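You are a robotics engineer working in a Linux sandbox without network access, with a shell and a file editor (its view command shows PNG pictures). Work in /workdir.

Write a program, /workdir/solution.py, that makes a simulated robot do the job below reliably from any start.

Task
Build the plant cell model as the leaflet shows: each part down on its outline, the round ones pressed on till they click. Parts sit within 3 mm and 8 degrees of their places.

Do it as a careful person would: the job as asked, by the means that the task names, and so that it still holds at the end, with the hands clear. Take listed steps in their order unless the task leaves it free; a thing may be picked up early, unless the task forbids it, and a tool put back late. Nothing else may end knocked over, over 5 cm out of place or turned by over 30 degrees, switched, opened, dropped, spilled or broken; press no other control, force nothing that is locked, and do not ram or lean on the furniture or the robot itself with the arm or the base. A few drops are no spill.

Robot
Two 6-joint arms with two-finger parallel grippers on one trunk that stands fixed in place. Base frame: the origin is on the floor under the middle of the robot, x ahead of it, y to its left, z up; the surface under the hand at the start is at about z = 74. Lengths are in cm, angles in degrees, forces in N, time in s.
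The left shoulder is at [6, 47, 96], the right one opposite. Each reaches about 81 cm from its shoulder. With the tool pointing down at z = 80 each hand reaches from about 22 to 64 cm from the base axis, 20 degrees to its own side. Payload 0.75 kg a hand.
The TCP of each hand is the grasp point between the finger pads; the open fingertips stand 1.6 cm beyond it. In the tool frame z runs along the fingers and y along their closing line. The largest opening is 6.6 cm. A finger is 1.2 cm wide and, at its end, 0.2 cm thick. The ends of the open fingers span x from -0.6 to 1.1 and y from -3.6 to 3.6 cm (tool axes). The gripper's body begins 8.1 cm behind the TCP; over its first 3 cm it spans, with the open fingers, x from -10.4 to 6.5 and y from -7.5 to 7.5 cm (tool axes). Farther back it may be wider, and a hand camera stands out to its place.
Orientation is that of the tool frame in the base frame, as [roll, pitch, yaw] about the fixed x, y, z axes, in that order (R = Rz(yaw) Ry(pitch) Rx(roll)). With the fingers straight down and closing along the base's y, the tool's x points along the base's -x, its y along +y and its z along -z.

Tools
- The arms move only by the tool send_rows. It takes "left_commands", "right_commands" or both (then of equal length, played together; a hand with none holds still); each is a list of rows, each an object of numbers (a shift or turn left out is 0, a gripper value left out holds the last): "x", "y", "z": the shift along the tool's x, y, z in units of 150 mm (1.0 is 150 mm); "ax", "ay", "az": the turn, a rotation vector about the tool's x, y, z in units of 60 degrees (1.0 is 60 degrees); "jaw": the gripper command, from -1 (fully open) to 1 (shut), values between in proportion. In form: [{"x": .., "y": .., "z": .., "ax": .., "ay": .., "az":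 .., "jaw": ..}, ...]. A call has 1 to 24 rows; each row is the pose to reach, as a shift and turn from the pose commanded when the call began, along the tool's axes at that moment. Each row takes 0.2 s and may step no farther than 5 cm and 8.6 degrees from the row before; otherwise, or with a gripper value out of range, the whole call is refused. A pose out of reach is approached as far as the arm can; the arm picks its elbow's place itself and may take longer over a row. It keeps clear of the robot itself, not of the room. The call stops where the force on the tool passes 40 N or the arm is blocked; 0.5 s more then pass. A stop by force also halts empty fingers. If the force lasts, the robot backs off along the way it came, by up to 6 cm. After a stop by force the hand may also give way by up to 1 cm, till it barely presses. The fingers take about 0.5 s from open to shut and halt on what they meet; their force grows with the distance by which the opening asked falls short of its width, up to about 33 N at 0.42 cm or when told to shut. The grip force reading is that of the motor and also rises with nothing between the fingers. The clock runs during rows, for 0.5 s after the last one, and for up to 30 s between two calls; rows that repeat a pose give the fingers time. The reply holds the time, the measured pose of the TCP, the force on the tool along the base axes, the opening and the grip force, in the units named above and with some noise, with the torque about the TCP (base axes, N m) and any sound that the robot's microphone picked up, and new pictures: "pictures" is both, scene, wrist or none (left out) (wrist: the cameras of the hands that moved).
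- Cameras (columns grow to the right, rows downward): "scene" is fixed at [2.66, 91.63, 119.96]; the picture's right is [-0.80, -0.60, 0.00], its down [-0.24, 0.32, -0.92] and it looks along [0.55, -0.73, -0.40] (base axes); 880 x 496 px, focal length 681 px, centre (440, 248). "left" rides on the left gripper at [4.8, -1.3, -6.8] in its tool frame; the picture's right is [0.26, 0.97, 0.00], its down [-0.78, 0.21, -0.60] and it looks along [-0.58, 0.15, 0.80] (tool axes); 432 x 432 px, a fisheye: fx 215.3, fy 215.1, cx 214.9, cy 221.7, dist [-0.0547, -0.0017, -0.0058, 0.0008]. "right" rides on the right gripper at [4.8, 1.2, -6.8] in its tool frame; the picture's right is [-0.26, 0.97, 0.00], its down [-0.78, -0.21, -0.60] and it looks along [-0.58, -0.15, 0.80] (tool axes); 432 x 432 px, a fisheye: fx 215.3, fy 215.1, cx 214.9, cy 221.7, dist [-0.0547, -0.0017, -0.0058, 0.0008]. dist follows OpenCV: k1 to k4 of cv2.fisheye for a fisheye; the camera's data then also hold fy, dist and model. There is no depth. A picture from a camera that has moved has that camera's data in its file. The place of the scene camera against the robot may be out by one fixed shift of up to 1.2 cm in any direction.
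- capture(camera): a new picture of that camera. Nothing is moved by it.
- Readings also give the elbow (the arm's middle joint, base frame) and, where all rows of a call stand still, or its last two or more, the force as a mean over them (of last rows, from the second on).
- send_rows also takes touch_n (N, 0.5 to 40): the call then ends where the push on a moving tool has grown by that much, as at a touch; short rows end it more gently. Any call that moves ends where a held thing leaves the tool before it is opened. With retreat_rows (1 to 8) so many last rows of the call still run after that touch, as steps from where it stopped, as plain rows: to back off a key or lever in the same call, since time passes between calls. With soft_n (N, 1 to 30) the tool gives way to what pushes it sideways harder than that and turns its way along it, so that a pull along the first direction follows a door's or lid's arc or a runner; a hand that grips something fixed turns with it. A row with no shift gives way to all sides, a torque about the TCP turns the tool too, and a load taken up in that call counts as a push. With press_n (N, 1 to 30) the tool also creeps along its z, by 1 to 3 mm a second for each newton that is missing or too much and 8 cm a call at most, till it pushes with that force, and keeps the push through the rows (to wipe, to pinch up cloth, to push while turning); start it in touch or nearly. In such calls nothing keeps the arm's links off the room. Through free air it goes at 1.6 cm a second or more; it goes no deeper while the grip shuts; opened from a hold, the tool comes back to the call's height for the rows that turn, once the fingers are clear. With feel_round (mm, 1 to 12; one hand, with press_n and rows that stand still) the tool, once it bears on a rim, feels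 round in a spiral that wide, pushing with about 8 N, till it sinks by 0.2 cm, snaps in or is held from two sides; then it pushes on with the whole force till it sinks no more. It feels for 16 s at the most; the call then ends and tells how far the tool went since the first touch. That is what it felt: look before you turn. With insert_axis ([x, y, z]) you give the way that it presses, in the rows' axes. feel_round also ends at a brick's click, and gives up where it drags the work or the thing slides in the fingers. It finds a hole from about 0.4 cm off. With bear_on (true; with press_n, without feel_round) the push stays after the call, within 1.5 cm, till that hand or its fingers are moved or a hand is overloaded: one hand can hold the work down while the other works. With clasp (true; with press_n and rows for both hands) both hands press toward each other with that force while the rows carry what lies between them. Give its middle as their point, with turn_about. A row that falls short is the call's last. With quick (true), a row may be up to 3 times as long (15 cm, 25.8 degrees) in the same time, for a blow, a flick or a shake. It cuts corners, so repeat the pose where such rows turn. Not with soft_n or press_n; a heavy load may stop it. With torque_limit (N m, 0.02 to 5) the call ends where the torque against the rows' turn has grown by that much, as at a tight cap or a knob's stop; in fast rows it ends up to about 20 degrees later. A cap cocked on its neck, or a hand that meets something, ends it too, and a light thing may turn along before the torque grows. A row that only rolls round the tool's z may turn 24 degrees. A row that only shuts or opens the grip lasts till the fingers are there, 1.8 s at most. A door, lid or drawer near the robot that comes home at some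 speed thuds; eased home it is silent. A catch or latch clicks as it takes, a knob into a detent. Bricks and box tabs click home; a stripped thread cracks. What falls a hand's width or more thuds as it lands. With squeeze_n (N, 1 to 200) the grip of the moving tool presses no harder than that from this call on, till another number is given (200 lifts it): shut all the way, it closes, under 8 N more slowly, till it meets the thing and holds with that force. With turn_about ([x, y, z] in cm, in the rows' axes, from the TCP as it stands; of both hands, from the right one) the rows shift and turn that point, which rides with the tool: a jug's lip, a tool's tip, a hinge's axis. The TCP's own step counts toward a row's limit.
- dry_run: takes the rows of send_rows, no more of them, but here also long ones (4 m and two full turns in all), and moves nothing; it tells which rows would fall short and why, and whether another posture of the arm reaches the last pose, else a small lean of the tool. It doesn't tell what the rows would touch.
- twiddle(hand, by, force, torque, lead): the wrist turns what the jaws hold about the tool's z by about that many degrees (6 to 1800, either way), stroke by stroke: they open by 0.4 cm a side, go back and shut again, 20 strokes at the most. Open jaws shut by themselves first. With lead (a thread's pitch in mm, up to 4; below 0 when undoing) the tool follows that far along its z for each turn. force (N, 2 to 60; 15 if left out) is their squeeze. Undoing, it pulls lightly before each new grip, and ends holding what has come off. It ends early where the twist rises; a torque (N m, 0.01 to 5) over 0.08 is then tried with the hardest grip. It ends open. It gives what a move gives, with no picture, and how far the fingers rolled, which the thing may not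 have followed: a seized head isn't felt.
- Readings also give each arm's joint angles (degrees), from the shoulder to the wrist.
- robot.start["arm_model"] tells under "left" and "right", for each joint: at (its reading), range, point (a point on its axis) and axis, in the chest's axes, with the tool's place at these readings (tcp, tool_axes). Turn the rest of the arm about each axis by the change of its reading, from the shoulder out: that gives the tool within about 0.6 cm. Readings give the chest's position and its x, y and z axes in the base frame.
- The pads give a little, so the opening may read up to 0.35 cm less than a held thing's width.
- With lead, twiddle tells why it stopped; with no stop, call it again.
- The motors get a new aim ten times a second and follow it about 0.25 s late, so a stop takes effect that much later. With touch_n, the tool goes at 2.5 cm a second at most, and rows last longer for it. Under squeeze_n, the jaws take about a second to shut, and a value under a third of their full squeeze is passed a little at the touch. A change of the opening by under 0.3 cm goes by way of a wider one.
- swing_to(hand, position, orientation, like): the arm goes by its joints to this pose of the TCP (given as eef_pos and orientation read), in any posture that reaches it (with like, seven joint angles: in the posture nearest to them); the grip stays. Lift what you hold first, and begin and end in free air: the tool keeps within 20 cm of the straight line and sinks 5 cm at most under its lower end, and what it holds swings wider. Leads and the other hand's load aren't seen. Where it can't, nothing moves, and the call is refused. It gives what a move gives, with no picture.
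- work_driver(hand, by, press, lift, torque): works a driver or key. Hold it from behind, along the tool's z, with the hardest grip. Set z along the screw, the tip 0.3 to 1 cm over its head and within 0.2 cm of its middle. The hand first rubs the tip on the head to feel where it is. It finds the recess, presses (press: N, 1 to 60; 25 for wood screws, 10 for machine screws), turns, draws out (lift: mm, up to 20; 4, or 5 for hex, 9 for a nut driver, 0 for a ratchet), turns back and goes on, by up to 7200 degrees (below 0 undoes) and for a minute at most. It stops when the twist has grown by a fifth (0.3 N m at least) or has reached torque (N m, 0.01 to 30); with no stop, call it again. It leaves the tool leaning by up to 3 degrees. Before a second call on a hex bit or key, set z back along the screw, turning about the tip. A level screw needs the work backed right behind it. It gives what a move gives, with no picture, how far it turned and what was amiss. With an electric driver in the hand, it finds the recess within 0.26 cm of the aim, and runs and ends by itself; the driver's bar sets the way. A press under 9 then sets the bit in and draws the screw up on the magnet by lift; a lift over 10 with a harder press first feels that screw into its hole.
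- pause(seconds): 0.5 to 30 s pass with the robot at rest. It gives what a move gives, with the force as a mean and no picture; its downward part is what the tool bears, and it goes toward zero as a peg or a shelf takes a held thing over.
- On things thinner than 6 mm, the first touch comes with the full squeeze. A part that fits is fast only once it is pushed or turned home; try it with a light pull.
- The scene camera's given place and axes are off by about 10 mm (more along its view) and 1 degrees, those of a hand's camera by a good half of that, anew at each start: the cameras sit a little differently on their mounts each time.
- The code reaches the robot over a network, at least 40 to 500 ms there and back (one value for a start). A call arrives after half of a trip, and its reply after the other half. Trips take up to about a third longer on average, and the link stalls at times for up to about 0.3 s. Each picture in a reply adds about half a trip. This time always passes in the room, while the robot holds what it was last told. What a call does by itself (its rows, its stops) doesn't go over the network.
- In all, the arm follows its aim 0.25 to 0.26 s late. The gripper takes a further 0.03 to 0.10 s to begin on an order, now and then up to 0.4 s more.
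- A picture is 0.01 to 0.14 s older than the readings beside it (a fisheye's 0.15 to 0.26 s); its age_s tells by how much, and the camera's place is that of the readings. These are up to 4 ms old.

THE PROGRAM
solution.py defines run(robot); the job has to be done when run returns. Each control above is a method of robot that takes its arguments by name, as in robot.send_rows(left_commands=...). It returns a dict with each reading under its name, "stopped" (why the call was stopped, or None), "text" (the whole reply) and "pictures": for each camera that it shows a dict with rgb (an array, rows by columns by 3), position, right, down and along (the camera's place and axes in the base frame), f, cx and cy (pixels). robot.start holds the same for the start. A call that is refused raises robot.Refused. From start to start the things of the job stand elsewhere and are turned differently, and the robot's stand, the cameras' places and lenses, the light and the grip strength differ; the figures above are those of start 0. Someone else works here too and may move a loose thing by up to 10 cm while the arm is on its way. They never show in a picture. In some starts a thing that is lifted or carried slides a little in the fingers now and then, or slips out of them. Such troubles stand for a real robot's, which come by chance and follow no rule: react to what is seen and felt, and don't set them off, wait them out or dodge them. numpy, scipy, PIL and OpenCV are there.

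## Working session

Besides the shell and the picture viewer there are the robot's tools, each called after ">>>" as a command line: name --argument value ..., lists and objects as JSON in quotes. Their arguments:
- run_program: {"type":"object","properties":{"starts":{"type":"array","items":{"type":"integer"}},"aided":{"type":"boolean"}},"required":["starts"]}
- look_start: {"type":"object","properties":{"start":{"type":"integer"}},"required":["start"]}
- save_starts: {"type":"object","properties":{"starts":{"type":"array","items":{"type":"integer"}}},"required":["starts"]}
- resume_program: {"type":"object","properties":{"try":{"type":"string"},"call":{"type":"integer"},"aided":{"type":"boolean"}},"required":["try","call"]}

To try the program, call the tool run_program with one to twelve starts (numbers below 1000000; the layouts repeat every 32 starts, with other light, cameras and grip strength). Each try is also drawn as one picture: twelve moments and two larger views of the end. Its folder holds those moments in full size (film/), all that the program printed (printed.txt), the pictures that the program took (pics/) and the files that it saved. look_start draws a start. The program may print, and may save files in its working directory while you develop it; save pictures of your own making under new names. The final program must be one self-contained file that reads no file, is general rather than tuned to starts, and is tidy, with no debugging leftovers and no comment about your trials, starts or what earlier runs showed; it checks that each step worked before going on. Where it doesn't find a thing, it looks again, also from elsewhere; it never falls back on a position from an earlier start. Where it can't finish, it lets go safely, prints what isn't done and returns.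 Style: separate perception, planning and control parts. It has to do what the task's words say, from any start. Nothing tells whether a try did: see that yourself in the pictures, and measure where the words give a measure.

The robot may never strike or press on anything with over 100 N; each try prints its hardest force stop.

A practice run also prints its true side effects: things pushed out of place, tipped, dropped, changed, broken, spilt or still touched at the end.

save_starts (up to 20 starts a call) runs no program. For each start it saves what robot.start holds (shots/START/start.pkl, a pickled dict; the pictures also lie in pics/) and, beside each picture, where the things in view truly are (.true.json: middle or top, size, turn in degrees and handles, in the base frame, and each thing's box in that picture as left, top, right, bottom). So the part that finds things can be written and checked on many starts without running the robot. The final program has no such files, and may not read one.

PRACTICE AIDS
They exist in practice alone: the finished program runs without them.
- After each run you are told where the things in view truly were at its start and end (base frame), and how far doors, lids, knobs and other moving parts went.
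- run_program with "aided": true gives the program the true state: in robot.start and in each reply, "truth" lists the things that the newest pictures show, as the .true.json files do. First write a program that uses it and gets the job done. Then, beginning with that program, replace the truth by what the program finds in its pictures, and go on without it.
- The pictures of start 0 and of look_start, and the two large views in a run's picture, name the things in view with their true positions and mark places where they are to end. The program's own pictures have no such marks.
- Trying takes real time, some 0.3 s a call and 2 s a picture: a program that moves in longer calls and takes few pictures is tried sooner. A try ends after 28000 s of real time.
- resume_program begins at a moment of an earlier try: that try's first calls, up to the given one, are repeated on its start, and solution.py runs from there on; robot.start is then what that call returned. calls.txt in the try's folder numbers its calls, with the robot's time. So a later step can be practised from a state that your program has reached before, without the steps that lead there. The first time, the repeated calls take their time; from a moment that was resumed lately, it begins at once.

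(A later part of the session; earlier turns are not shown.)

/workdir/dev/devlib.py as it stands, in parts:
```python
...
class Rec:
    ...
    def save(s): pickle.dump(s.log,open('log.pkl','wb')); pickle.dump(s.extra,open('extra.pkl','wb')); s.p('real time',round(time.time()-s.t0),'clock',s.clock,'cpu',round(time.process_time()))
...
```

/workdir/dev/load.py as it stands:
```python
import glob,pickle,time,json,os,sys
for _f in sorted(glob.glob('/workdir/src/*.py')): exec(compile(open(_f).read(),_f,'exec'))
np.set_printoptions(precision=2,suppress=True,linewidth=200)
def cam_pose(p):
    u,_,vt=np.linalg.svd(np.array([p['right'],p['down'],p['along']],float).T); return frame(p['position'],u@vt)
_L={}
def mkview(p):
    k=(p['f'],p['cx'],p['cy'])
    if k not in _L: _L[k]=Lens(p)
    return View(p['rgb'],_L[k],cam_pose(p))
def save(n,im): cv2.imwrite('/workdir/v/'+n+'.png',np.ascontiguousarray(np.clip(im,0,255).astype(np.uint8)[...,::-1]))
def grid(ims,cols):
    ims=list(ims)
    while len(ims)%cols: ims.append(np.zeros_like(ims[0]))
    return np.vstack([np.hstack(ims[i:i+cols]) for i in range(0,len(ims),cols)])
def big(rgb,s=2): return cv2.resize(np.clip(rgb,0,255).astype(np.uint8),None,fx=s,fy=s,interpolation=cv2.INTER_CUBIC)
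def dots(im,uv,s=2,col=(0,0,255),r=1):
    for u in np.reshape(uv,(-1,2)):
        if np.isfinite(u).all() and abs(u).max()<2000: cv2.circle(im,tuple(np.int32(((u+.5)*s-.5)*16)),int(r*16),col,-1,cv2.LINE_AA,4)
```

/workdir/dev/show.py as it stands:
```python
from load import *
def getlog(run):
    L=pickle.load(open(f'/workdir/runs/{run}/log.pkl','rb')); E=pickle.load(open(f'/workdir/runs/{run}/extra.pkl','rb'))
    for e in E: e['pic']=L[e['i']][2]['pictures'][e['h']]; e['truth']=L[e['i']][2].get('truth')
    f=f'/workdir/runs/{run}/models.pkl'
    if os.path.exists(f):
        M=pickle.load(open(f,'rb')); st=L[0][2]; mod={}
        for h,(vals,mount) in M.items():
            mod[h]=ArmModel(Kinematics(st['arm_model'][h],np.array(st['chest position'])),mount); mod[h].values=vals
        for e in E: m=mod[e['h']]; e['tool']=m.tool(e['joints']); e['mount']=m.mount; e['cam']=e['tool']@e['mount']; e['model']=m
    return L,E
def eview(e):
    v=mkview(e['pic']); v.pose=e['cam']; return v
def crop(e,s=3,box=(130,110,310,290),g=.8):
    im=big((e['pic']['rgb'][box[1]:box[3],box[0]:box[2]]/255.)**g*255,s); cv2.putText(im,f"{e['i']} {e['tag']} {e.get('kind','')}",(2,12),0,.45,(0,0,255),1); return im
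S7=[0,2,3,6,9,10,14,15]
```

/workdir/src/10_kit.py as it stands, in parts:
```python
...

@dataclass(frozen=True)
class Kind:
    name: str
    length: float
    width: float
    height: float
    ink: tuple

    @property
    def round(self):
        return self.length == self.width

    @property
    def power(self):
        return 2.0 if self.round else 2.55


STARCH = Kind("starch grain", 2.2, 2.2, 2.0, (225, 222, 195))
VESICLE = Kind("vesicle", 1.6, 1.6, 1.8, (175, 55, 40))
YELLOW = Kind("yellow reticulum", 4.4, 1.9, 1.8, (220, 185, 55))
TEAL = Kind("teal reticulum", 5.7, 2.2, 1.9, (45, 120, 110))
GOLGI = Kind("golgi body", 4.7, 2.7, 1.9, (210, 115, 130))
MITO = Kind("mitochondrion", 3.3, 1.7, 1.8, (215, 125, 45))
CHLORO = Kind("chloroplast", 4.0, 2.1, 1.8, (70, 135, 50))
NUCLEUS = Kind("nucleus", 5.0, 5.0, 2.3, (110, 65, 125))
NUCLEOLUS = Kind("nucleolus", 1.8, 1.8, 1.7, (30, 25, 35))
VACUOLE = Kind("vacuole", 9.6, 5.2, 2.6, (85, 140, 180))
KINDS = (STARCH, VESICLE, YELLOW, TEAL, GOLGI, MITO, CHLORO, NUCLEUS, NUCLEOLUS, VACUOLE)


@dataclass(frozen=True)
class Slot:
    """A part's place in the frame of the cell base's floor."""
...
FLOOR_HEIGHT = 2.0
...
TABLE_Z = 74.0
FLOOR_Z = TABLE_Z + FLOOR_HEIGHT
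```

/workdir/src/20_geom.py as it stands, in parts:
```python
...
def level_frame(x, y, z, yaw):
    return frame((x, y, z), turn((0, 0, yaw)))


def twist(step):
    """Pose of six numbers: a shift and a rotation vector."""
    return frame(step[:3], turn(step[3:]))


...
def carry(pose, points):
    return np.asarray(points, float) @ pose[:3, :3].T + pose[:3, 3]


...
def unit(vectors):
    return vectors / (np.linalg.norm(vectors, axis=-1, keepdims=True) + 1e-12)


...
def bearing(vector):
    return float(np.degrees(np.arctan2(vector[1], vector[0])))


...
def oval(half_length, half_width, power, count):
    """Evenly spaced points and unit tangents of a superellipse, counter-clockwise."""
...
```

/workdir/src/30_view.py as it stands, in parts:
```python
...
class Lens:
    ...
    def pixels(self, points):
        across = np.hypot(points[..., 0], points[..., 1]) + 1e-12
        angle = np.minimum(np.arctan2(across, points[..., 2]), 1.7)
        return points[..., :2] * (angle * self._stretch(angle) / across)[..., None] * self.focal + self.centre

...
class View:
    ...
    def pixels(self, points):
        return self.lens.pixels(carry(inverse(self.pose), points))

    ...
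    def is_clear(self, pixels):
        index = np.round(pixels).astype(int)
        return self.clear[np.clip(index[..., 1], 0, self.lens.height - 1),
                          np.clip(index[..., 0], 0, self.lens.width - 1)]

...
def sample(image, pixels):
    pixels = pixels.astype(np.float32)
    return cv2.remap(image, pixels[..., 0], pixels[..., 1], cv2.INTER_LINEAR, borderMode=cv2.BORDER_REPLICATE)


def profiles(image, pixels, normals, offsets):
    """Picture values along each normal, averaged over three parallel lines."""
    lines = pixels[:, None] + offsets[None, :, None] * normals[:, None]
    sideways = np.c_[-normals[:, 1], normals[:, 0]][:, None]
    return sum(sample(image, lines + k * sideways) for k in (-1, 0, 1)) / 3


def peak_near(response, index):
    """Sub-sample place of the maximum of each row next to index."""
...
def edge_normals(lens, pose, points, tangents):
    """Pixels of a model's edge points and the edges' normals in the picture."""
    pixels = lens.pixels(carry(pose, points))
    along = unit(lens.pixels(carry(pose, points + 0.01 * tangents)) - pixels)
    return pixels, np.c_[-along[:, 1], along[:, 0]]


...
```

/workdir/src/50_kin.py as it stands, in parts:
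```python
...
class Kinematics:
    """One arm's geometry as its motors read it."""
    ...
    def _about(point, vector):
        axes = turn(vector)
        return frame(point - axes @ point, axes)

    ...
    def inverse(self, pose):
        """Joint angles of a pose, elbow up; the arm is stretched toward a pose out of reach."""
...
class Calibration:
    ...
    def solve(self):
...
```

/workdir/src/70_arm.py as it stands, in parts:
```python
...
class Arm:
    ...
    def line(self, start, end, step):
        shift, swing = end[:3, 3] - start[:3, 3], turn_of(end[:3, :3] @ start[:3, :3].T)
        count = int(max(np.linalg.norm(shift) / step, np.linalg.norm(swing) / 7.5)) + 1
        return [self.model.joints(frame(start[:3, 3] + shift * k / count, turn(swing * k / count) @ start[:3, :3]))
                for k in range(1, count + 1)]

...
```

View /workdir/v/a.png

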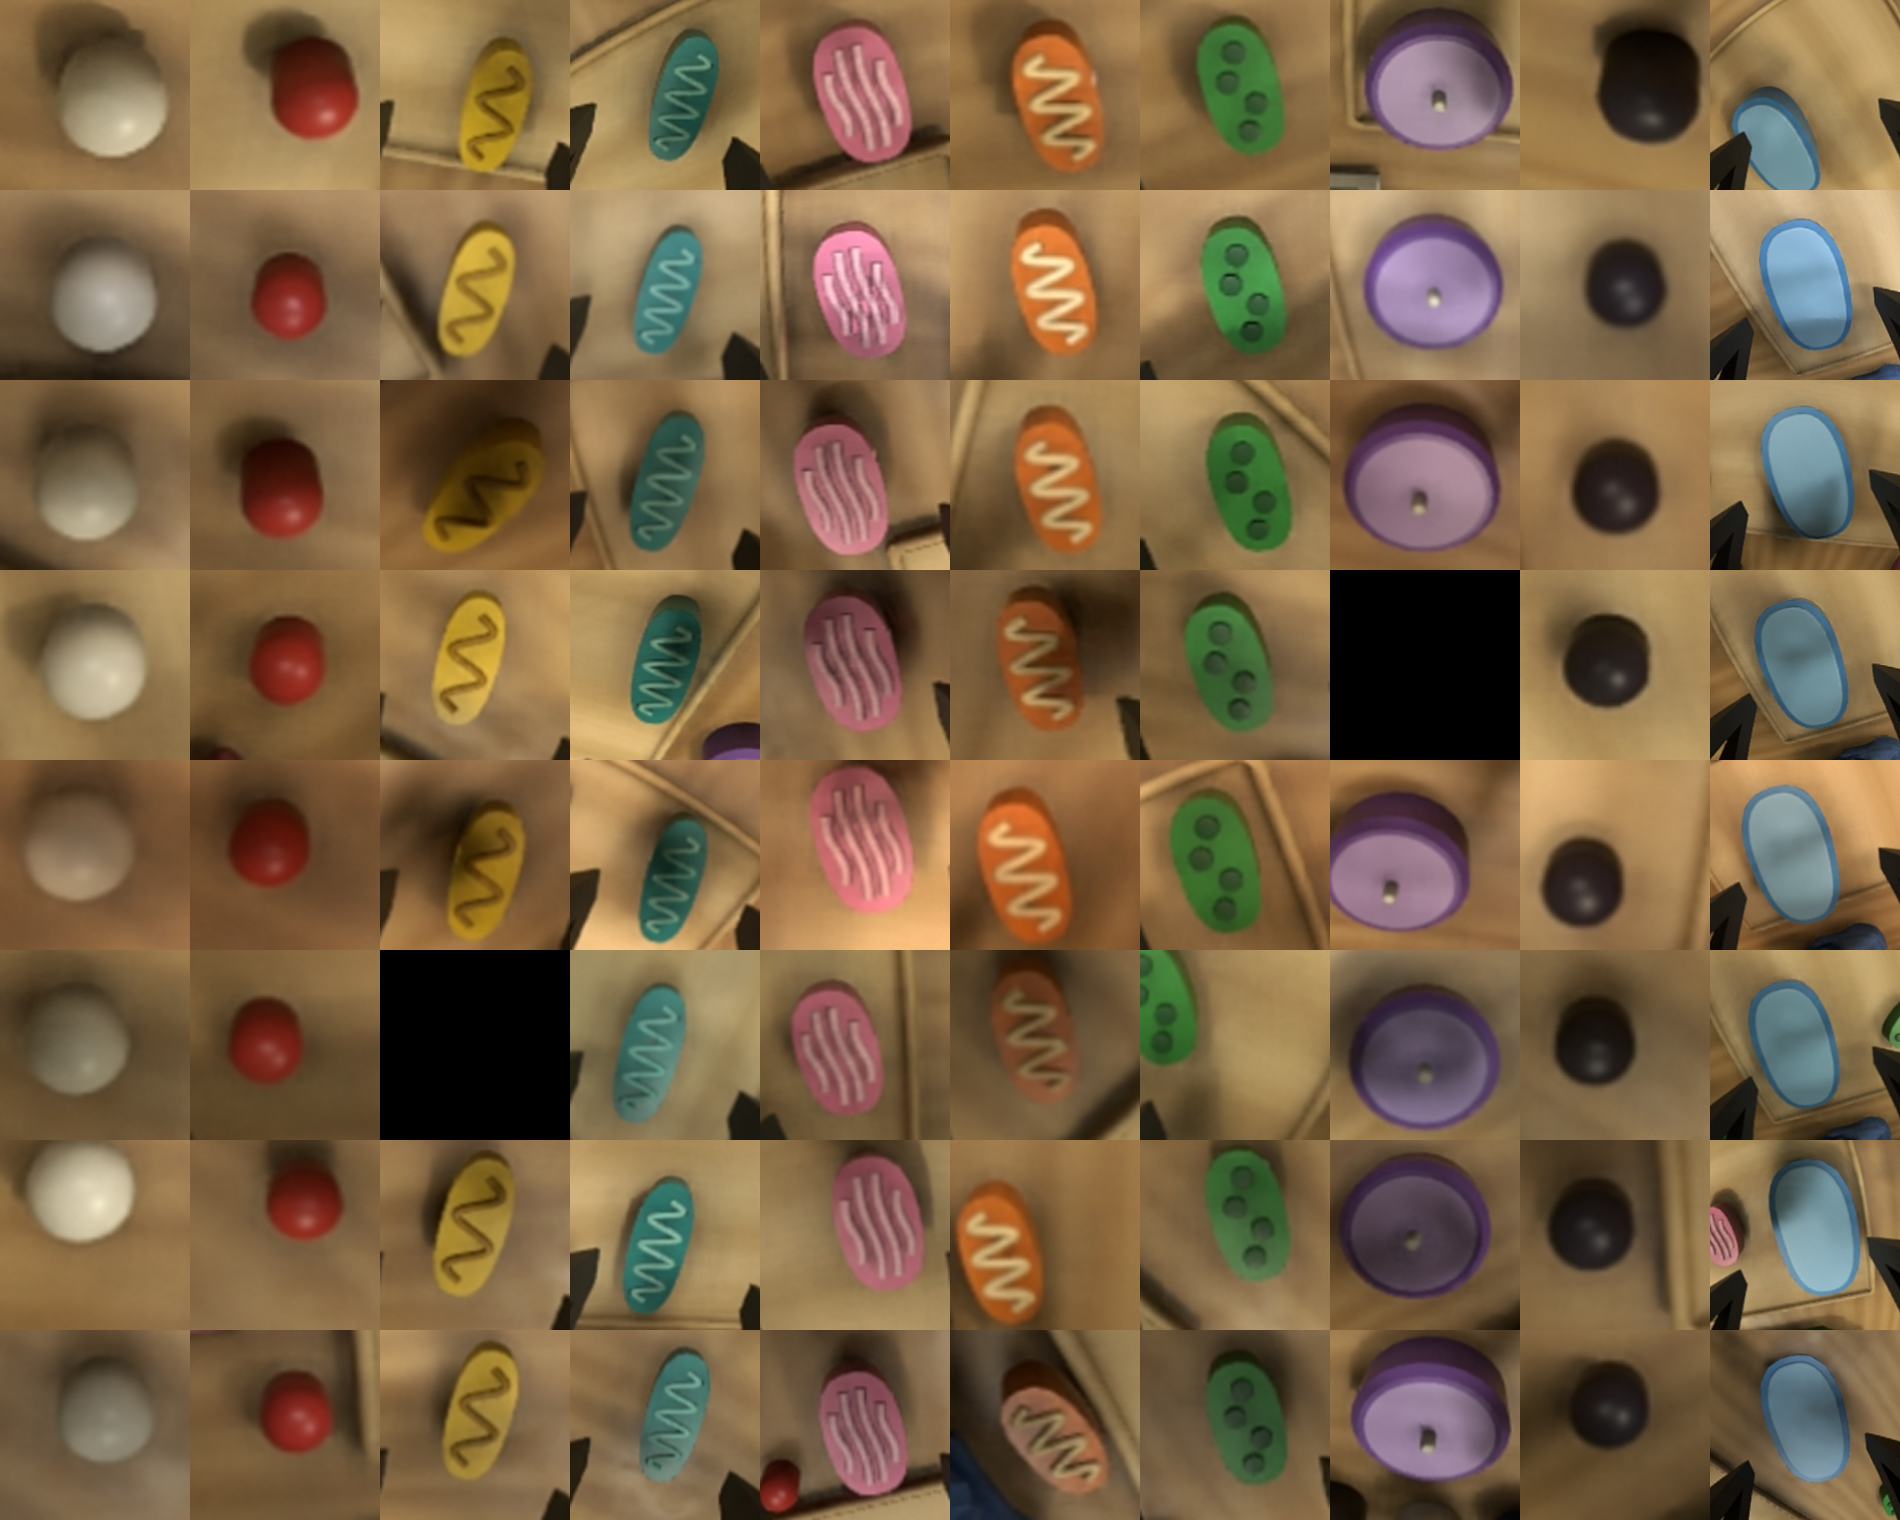

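```bash
cd /workdir/dev && python3 - <<'E'
from show import *
L,E=getlog('007_start9')
J=[e for e in E if e['tag']=='jaw']
ims=[]
for e in (J[0],J[1],J[2],J[4]):
    im=big((e['pic']['rgb'][120:432]/255.)**.55*255,2); ims.append(im); print(e['gap'],e['h'])
save('a',grid(ims,2))
E
```

```text
0.0 left
1.98 left
6.59 left
2.04 right
```

View /workdir/v/a.png

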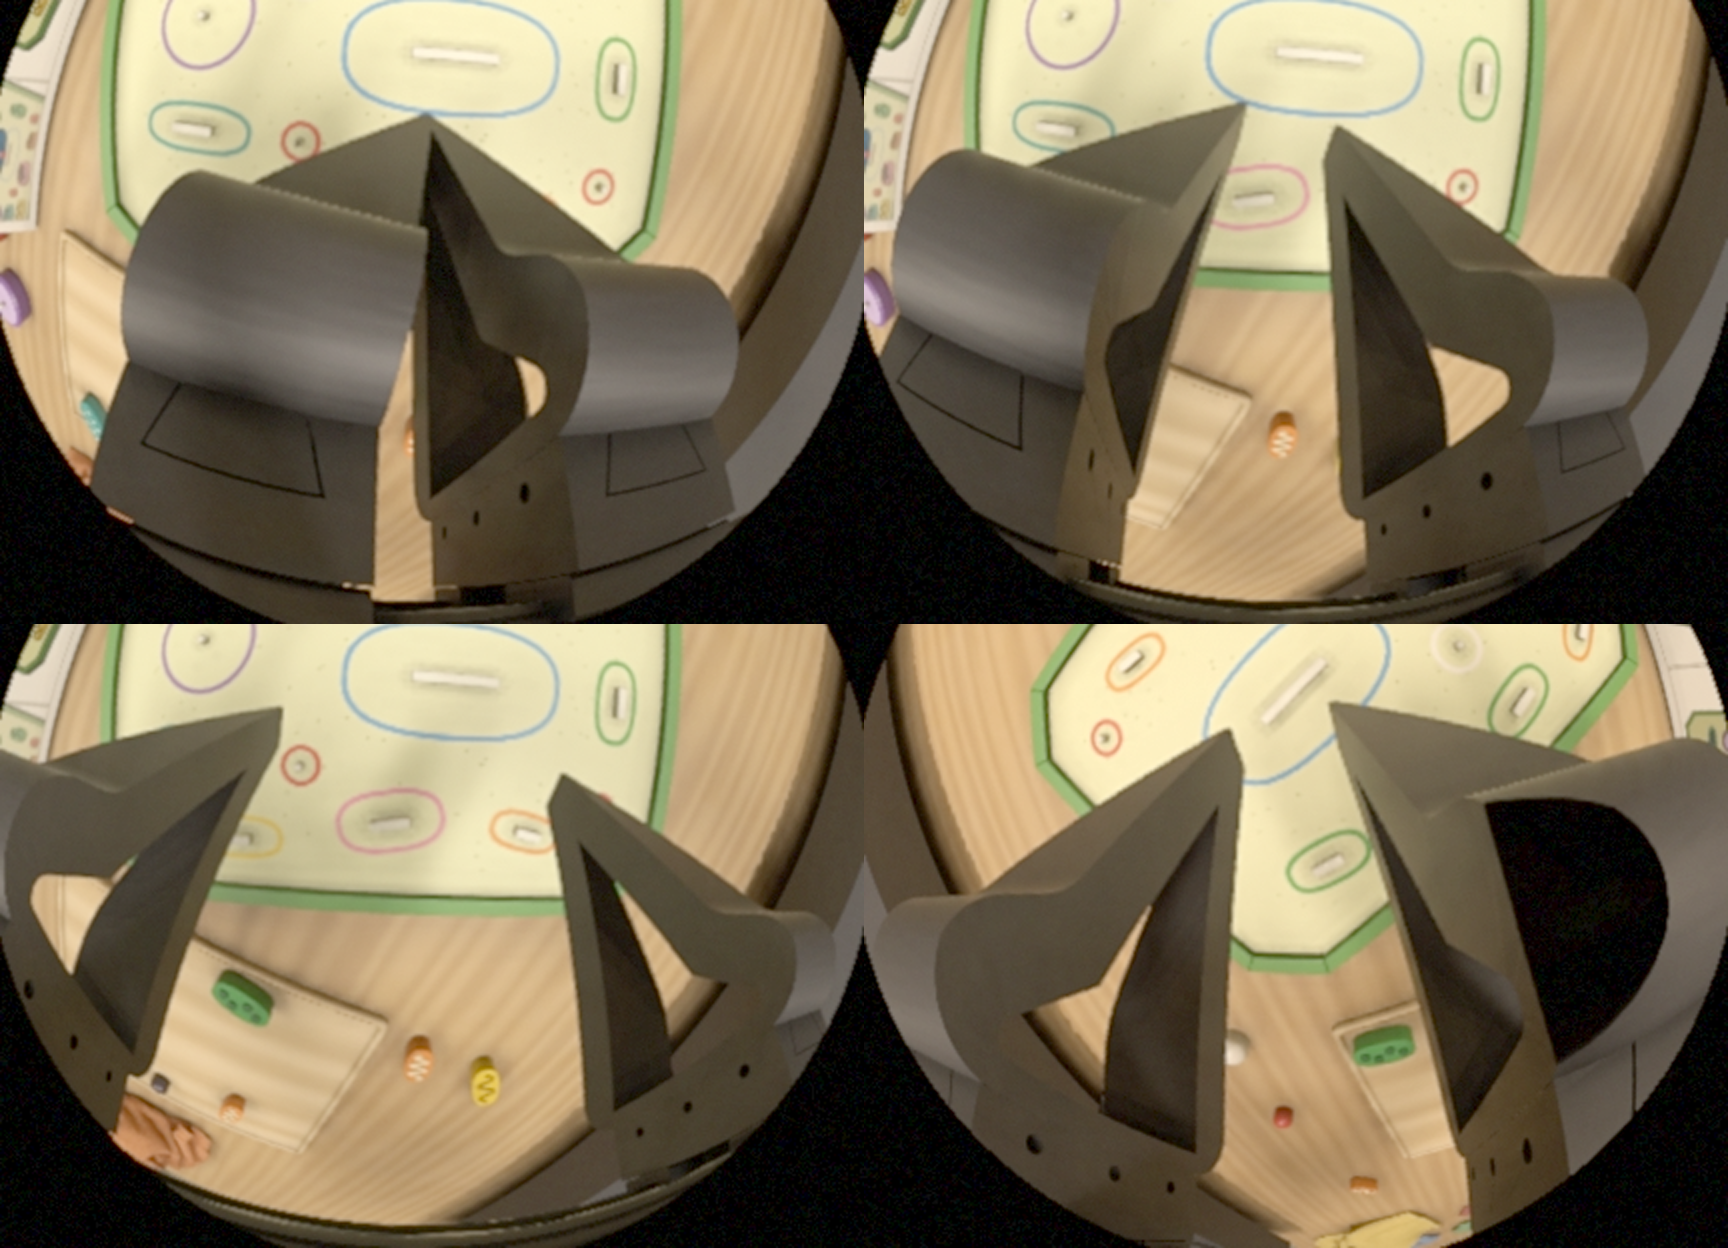

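```bash
cd /workdir/dev && cat > fing.py <<'E'
from show import *
def hull_points(pose,cloud,spacing):
    seen=carry(pose,cloud); ax=unit(seen.mean(0)); u=unit(np.cross(ax,(0,1,0))); w=np.cross(ax,u)
    flat=np.c_[seen@u,seen@w]/(seen@ax)[:,None]
    idx=cv2.convexHull(flat.astype(np.float32),returnPoints=False)[:,0]
    out=[]
    for i,j in zip(idx,np.roll(idx,-1)):
        n=max(int(np.linalg.norm(cloud[j]-cloud[i])/spacing),1)
        out+=[(i,j,(k+.5)/n) for k in range(n)]
    return np.array(out)
def cloud(p,gap,sg):
    x0,x1,t0,z0,X0,X1,T1,T2,Y1=p; g=gap/2
    return np.array([[x0,g,z0],[x1,g,z0],[x0,g+t0,z0],[x1,g+t0,z0],[X0,g+Y1,-3],[X1,g+Y1,-3],[X0,g+T1,-3],[X1,g+T2,-3]])*[1,sg,1]
def pts(c,h): i,j=h[:,0].astype(int),h[:,1].astype(int); return c[i]+(c[j]-c[i])*h[:,2:3],unit(c[j]-c[i])
D=[]
for s in S7:
    L,E=getlog(f'007_start{s}')
    for h in('left','right'):
        es=[e for e in E if e['h']==h and (e['tag']=='jaw' and e['gap']>1)]+[e for e in E if e['h']==h and e['tag']=='above' and e['kind'] in('nucleus','vacuole','mitochondrion')][:2]
        D.append(dict(s=s,h=h,T=inverse(es[0]['mount']),T0=inverse(es[0]['mount']),v=[(eview(e),e['gap']) for e in es]))
p=np.array([-.6,.6,.2,1.6,-.6,1.6,2.2,2.2,0]); p0=p.copy()
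for reach in(14,10,7,5,3,3,2):
    obs=[]
    for n,d in enumerate(D):
        for v,gap in d['v']:
            for sg in(1,-1):
                c=cloud(p,gap,sg); h=hull_points(d['T'],c,.12); P,Tn=pts(c,h); k=P[:,2]>-1.6; h,P,Tn=h[k],P[k],Tn[k]
                px,nr=edge_normals(v.lens,d['T'],P,Tn); nr*=np.sign(((px-v.lens.pixels(carry(d['T'],c.mean(0))))*nr).sum(1))[:,None]
                off=np.arange(-reach-3,reach+3.1,.5); pr=profiles(v.rgb,px,nr,off).mean(2); g=gaussian_filter1d(pr,1.5,1,1); lg=gaussian_filter1d(np.log(pr+8),2,1,1)
                i=lg[:,6:-6].argmax(1)+6; r=np.arange(len(i)); ok=(pr[r,i+5]>2.2*pr[r,i-5]+10)&(pr[r,i-5]<45)
                f=px+(off[0]+.5*peak_near(g,i))[:,None]*nr; obs.append((n,v.lens,gap,sg,h[ok],nr[ok],f[ok]))
    def res(x):
        p=x[:9]; Ts=[d['T0']@twist(x[10+6*n:16+6*n]) for n,d in enumerate(D)]; r=[]
        for n,lens,gap,sg,h,nr,f in obs: r.append(((f-lens.pixels(carry(Ts[n],pts(cloud(p,gap,sg),h)[0])))*nr).sum(1)-x[9]*0)
        return np.concatenate(r+[(x[10:].reshape(-1,6)/[.15,.15,.15,.7,.7,1.]).ravel(),(p-p0)/[.05,.3,.1,.05,1,1,1,1,.3],x[9:10]])
    if reach==14: x=np.r_[p,0,np.zeros(6*len(D))]
    for it in range(3):
        r=res(x); J=np.zeros((len(r),len(x))); own=np.concatenate([np.full(len(o[4]),o[0]) for o in obs]+[np.repeat(np.arange(len(D)),6),np.full(10,-1)])
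        for k in range(10): dx=x.copy(); dx[k]+=1e-4; J[:,k]=(res(dx)-r)*1e4
        for k in range(6):
            dx=x.copy(); dx[10+k::6]+=1e-4; dr=(res(dx)-r)*1e4
            for n in range(len(D)): J[own==n,10+6*n+k]=dr[own==n]
        w=1/(1+(r/(reach/4))**2); w[-(6*len(D)+10):]=4; x=x-np.linalg.solve(J.T@(J*w[:,None]),J.T@(w*r))
    p=x[:9]
    for n,d in enumerate(D): d['T']=d['T0']@twist(x[10+6*n:16+6*n])
    print(reach,p,np.median(abs(r)),len(r))
for n,d in enumerate(D): print(d['s'],d['h'],x[10+6*n:16+6*n],round(np.median(abs(r[own==n])),2))
pickle.dump({(d['s'],d['h']):d['T'] for d in D},open('fing.pkl','wb'))
ims=[]
for d in D[8:10]:
    for v,gap in d['v'][:2]:
        im=big((v.rgb[140:340]/255.)**.6*255,2)
        for sg in(1,-1): c=cloud(p,gap,sg); dots(im,v.lens.pixels(carry(d['T'],pts(c,hull_points(d['T'],c,.12))[0]))-[0,140],2,(255,0,0))
        ims.append(im)
save('a',grid(ims,2))
E
time python3 fing.py
```

```text
14 [-0.35  0.71  0.19  1.55 -1.89  1.61  2.2   2.18  0.57] 0.2375955224194195 5961
10 [-0.33  0.67  0.18  1.59 -2.15  1.61  2.2   2.16  0.59] 0.19775179247396102 6221
7 [-0.33  0.67  0.18  1.59 -2.1   1.6   2.2   2.17  0.55] 0.16414287595164667 6140
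5 [-0.32  0.67  0.19  1.59 -2.03  1.59  2.2   2.2   0.5 ] 0.13247110993585565 6125
3 [-0.32  0.67  0.18  1.59 -1.97  1.58  2.2   2.21  0.47] 0.11395002117881814 6103
3 [-0.32  0.67  0.18  1.59 -1.97  1.58  2.2   2.21  0.47] 0.1112238413909952 6091
2 [-0.32  0.67  0.18  1.59 -1.96  1.58  2.2   2.21  0.47] 0.10723249430477026 6072
0 left [ 0.18 -0.    0.12  0.09  0.06  0.01] 0.11
0 right [ 0.12  0.02 -0.02  0.17  0.09 -0.41] 0.14
2 left [ 0.18  0.01 -0.04 -0.07  0.01  0.95] 0.13
2 right [ 0.12  0.01 -0.09  0.05  0.05 -0.02] 0.09
3 left [ 0.18  0.01  0.02  0.11  0.05 -0.28] 0.1
3 right [ 0.15 -0.01 -0.02  0.15  0.14 -0.08] 0.1
6 left [ 0.13  0.09 -0.21 -0.02  0.17  0.4 ] 0.1
6 right [ 0.17  0.    0.08 -0.02  0.08  0.35] 0.08
9 left [0.16 0.02 0.09 0.02 0.04 0.44] 0.11
9 right [ 0.16  0.05 -0.08  0.15  0.13  0.23] 0.14
10 left [ 0.16  0.02 -0.03  0.09  0.16  0.33] 0.11
10 right [ 0.13  0.03  0.03  0.18  0.15 -0.48] 0.12
14 left [ 0.15  0.03  0.07  0.08  0.08 -0.12] 0.12
14 right [ 0.18  0.03 -0.   -0.01  0.09 -0.49] 0.1
15 left [ 0.15  0.01 -0.01 -0.02  0.07 -0.05] 0.11
15 right [0.14 0.04 0.   0.09 0.08 0.  ] 0.08
real	0m8.672s
user	0m9.439s
sys	0m1.663s
```

View /workdir/v/a.png

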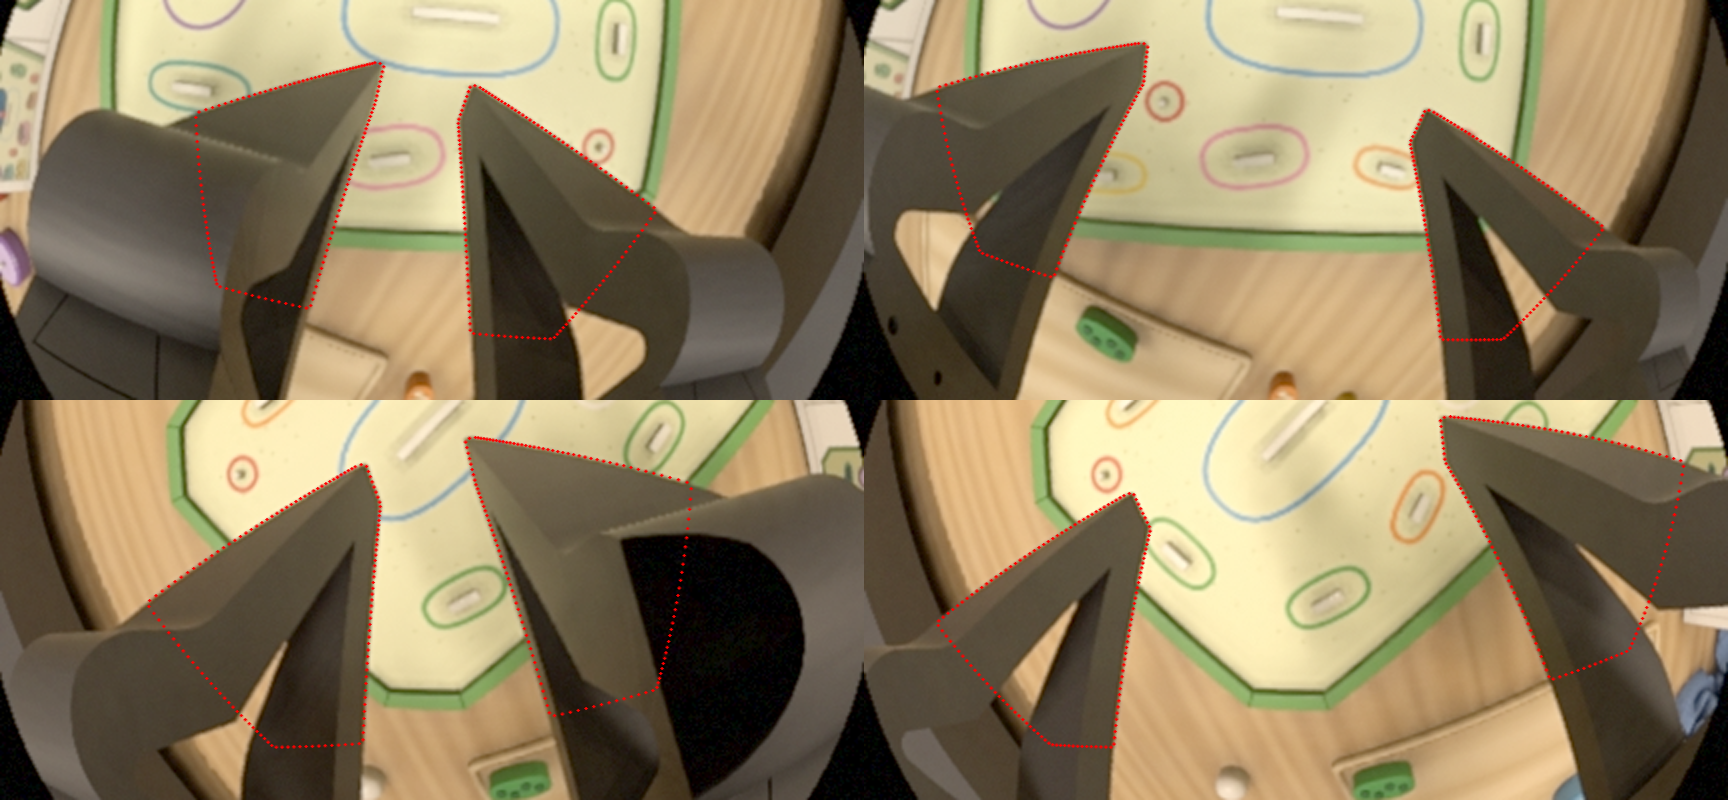

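```bash
cd /workdir
cd dev && cat > col.py <<'E'
from show import *
def gauge(L,E):
    B=[t for t in L[0][2]['truth'] if t['name']=='cell base'][0]; TB=level_frame(*B['centre'][:2],76,B['yaw']); G={}
    for h in('left','right'):
        es=[e for e in E if e['h']==h and e['tag']=='cal']; e=max(es,key=lambda e:e['hits'][0]); S=e['cam']@e['fit']
        sh=e['model'].kinematics.shoulder; a=bearing(S[:3,3]-sh)-bearing(TB[:3,3]-sh); G[h]=Kinematics._about(sh,np.array([0,0,a]))
    return G
def items():
    for s in S7:
        L,E=getlog(f'007_start{s}'); G=gauge(L,E)
        for e in E:
            if e['tag'] in('above','survey'):
                e['parts']=[(k,G[e['h']]@level_frame(*t['centre'][:2],t['foot_top_z'][0],t['yaw']),t) for t in e['truth'] for k in KINDS if k.name in t['name'] and t['name']!='parts board']
                e['s']=s; e['G']=G; e['base']=[t for t in L[0][2]['truth'] if t['name']=='cell base'][0]
                yield e
if __name__=='__main__':
    EE=[{k:v for k,v in e.items() if k!='model'} for e in items()]
    for e in EE: e['parts']=[(k.name,P,t) for k,P,t in e['parts']]
    pickle.dump(EE,open('items.pkl','wb'))
    K={k.name:k for k in KINDS}; S={k.name:[] for k in KINDS}; W=[]
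    def mask(v,P,k,f):
        c=np.vstack([oval(k.length/2,k.width/2,k.power,24)[0]+[0,0,z] for z in(0,k.height*(.6 if k.round and k.width<3 else 1))]); px=v.pixels(carry(P,c)); m=px.mean(0)
        M=np.zeros((432,432),np.uint8); cv2.fillConvexPoly(M,cv2.convexHull(np.int32(m+(px-m)*f)),1); return M>0
    for e in EE:
        if e['tag']!='above': continue
        v=eview(e)
        for n,P,t in e['parts']:
            if n!=e['kind'] or np.linalg.norm(P[:2,3]-e['tool'][:2,3])>2: continue
            k=K[n]; i=mask(v,P,k,.75); o=mask(v,P,k,2.)&~mask(v,P,k,1.3)&(v.rgb.max(2)>50); lg=cv2.GaussianBlur(v.log,(0,0),.7)
            F=lambda x:np.c_[x[:,0]-x[:,1],x[:,2]-x[:,1],x.mean(1)]; b=np.median(F(lg[o]),0); W.append([*b,P[2,3]>74.3])
            rs=np.random.default_rng(0); S[n].append((F(lg[i])[rs.integers(0,i.sum(),150)]-b,F(lg[o])[rs.integers(0,o.sum(),150)]-b))
    W=np.array(W); print('table',W[W[:,3]==0].mean(0),W[W[:,3]==0].std(0),'board',W[W[:,3]==1].mean(0),W[W[:,3]==1].std(0))
    ims=[]
    for ax,ay in((0,1),(2,1)):
        im=np.full((900,900,3),128,np.uint8); sc=300 if ax==0 else 300
        f=lambda p:(int(450+p[ax]*sc+(150 if ax==2 else 0)),int(480-p[ay]*330))
        for g in np.arange(-1.5,1.6,.5): cv2.line(im,f((g,-2,g)),f((g,2,g)),(110,110,110)); cv2.line(im,f((-2,g,-2)),f((2,g,2)),(110,110,110))
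        for n in S:
            for i,o in S[n]:
                for p in i: cv2.circle(im,f(p),1,K[n].ink,-1)
        for n in S:
            for i,o in S[n]:
                for p in o[:30]: cv2.circle(im,f(p),0,(90,50,0),-1)
        ims.append(im)
    save('a',np.hstack(ims))
E
python3 col.py
```

```text
table [ 0.24 -0.41  4.63  0.  ] [0.04 0.06 0.12 0.  ] board [ 0.19 -0.39  4.83  1.  ] [0.04 0.04 0.1  0.  ]
```

View /workdir/v/a.png

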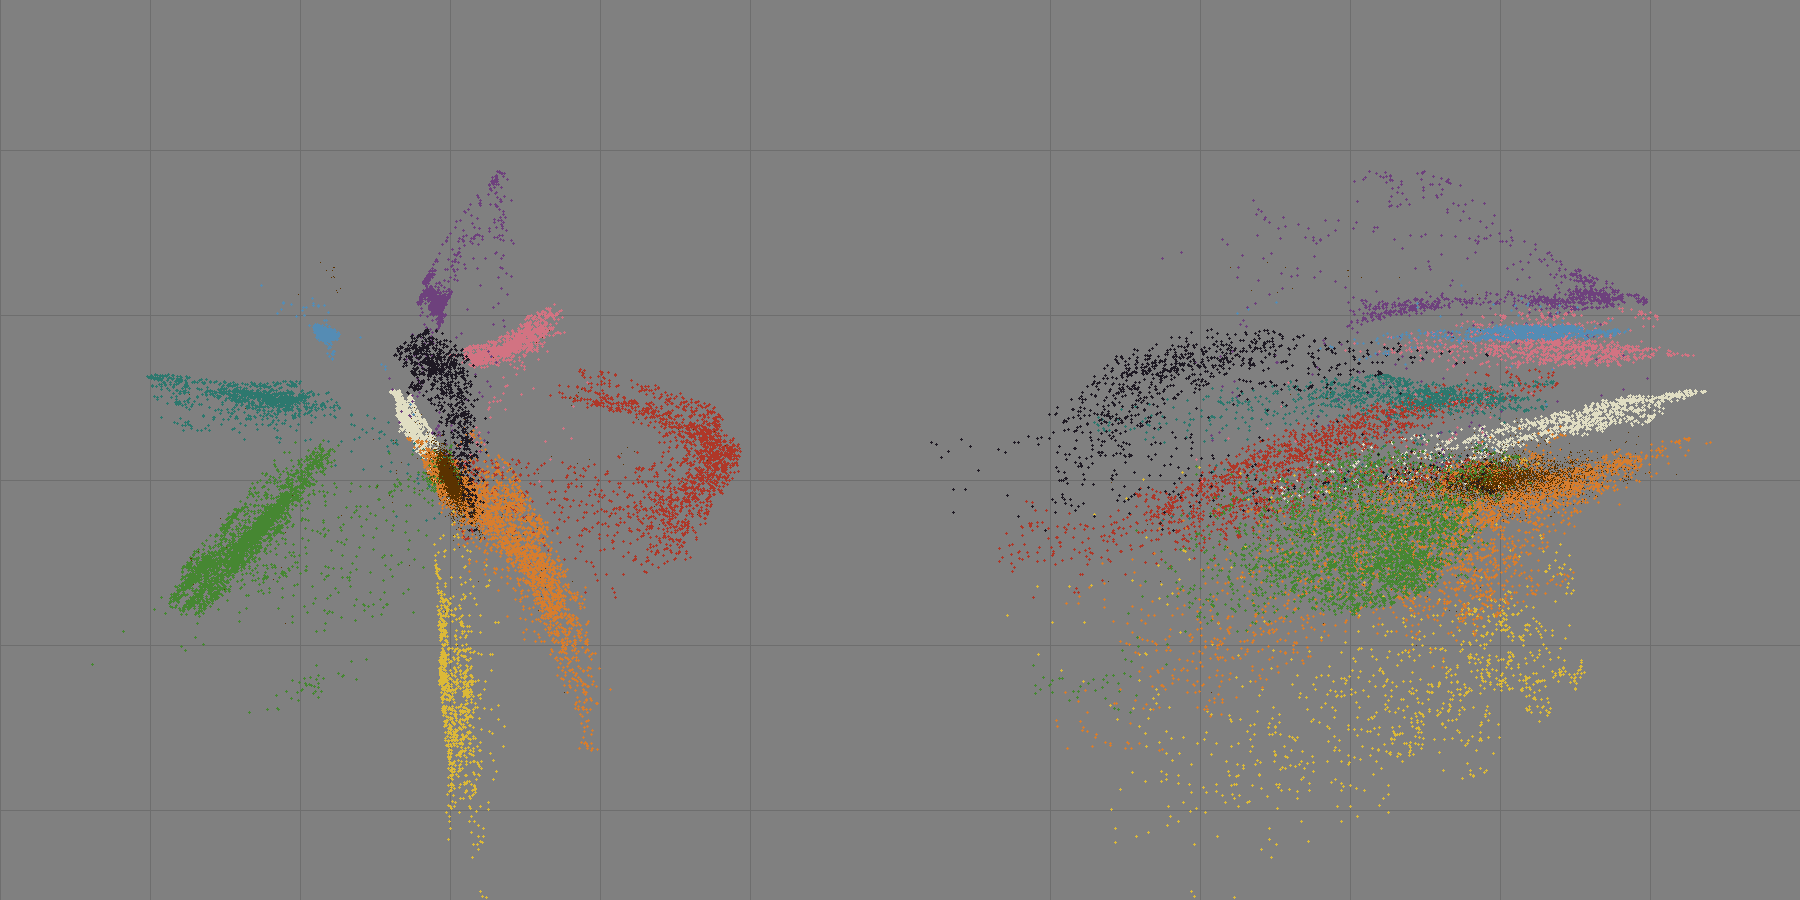

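```bash
cd /workdir && python3 - <<'E'
s=open('/workdir/src/10_kit.py').read()
a=s.index('@dataclass(frozen=True)\nclass Kind'); b=s.index('KINDS = ')
s=s[:a]+'''@dataclass(frozen=True)
class Kind:
    """A kind of part: ink is the colour of its printed outline, tint its own colour against the wood."""
    name: str
    length: float
    width: float
    height: float
    ink: tuple
    tint: tuple
    dome: float = 0.0
    bevel: float = 0.0

    @property
    def round(self):
        return self.length == self.width

    @property
    def power(self):
        return 2.0 if self.round else 2.55


STARCH = Kind("starch grain", 2.2, 2.2, 2.0, (225, 222, 195), (-0.14, 0.22, 0.3), dome=1.1)
VESICLE = Kind("vesicle", 1.6, 1.6, 1.8, (175, 55, 40), (0.85, 0.03, 0), dome=0.8)
YELLOW = Kind("yellow reticulum", 4.4, 1.9, 1.8, (220, 185, 55), (0.02, -0.7, 0))
TEAL = Kind("teal reticulum", 5.7, 2.2, 1.8, (45, 120, 110), (-0.7, 0.26, 0))
GOLGI = Kind("golgi body", 4.7, 2.7, 1.8, (210, 115, 130), (0.22, 0.41, 0))
MITO = Kind("mitochondrion", 3.3, 1.7, 1.8, (215, 125, 45), (0.33, -0.36, 0))
CHLORO = Kind("chloroplast", 4.0, 2.1, 1.8, (70, 135, 50), (-0.7, -0.22, 0))
NUCLEUS = Kind("nucleus", 5.0, 5.0, 2.3, (110, 65, 125), (0.04, 0.65, 0), bevel=0.2)
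NUCLEOLUS = Kind("nucleolus", 1.8, 1.8, 1.7, (30, 25, 35), (-0.04, 0.28, -1.2), dome=0.9)
VACUOLE = Kind("vacuole", 9.6, 5.2, 2.6, (85, 140, 180), (-0.5, 0.5, 0))
'''+s[b:]
s=s.replace("FLOOR_Z = TABLE_Z + FLOOR_HEIGHT\n","FLOOR_Z = TABLE_Z + FLOOR_HEIGHT\n")
open('/workdir/src/10_kit.py','w').write(s)
E
cd dev && python3 - <<'E'
from show import *
EE=pickle.load(open('items.pkl','rb')); out=[]
for e in EE:
    if e['tag']!='survey': continue
    v=eview(e); B=e['G'][e['h']]@level_frame(*e['base']['centre'][:2],76,e['base']['yaw'])
    g=np.stack(np.meshgrid(np.arange(-12,12,.5),np.arange(-9,9,.5)),-1).reshape(-1,2); px=v.pixels(carry(B,np.c_[g,0*g[:,0]])); px=px[v.is_clear(px)&(px[:,1]<160)]
    F=lambda x:np.c_[x[:,0]-x[:,1],x[:,2]-x[:,1],x.mean(1)]
    g=np.stack(np.meshgrid(np.arange(24,38,.5),np.arange(-40,40,.5)),-1).reshape(-1,2); pw=v.pixels(np.c_[g,0*g[:,0]+74]); pw=pw[v.is_clear(pw)&(pw[:,1]<160)]
    if len(px)>200 and len(pw)>200:
        f=np.median(F(sample(v.log,px[None])[0]),0); w=np.median(F(sample(v.log,pw[None])[0]),0); out.append([*w,*(f-w)])
print(np.array(out))
L,E=getlog('006_start11')
for e in E:
    if e['tag']=='hover':
        lg=np.log(e['pic']['rgb'][30:150,120:310].reshape(-1,3)+8.); print(e['kind'],np.median(F(lg),0),end='; ')
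E
```

```text
[[ 0.19 -0.35  5.03 -0.19  0.09  0.44]
 [ 0.2  -0.37  4.88 -0.2   0.08  0.38]
 [ 0.22 -0.43  4.92 -0.2   0.09  0.46]
 [ 0.27 -0.47  4.72 -0.19  0.09  0.37]
 [ 0.22 -0.42  4.92 -0.2   0.05  0.39]
 [ 0.23 -0.47  4.96 -0.21  0.07  0.36]
 [ 0.31 -0.48  4.98 -0.24  0.09  0.4 ]
 [ 0.27 -0.46  4.92 -0.2   0.08  0.31]
 [ 0.22 -0.46  4.91 -0.2   0.06  0.19]
 [ 0.21 -0.43  4.99 -0.19  0.04  0.37]
 [ 0.18 -0.4   4.92 -0.2   0.06  0.33]
 [ 0.23 -0.45  4.83 -0.22  0.09  0.46]
 [ 0.22 -0.43  4.77 -0.21  0.08  0.4 ]
 [ 0.19 -0.37  4.83 -0.2   0.06  0.38]]
teal reticulum [ 0.01 -0.38  4.9 ]; teal reticulum [ 0.01 -0.38  4.82]; teal reticulum [ 0.01 -0.38  4.81]; nucleus [ 0.   -0.32  4.97]; nucleus [ 0.01 -0.32  4.96]; nucleus [ 0.01 -0.32  4.95]; nucleolus [ 0.   -0.32  4.96]; nucleolus [ 0.01 -0.32  5.01]; nucleolus [ 0.   -0.32  5.  ]; yellow reticulum [ 0.01 -0.38  4.88]; yellow reticulum [ 0.01 -0.38  4.85]; yellow reticulum [ 0.01 -0.38  4.82]; mitochondrion [ 0.01 -0.34  4.96]; mitochondrion [ 0.01 -0.34  4.84]; chloroplast [ 0.02 -0.38  4.82]; chloroplast [ 0.02 -0.38  4.78]; chloroplast [ 0.02 -0.38  4.79]; vesicle [ 0.21 -0.4   4.73]; vesicle [ 0.19 -0.4   4.87]; vesicle [ 0.2  -0.41  4.76]; golgi body [ 0.05 -0.42  4.73]; golgi body [ 0.05 -0.42  4.72]; golgi body [ 0.05 -0.42  4.75]; vacuole [ 0.03 -0.38  4.65]; vacuole [ 0.03 -0.38  4.68]; vacuole [ 0.03 -0.38  4.68]; 
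```

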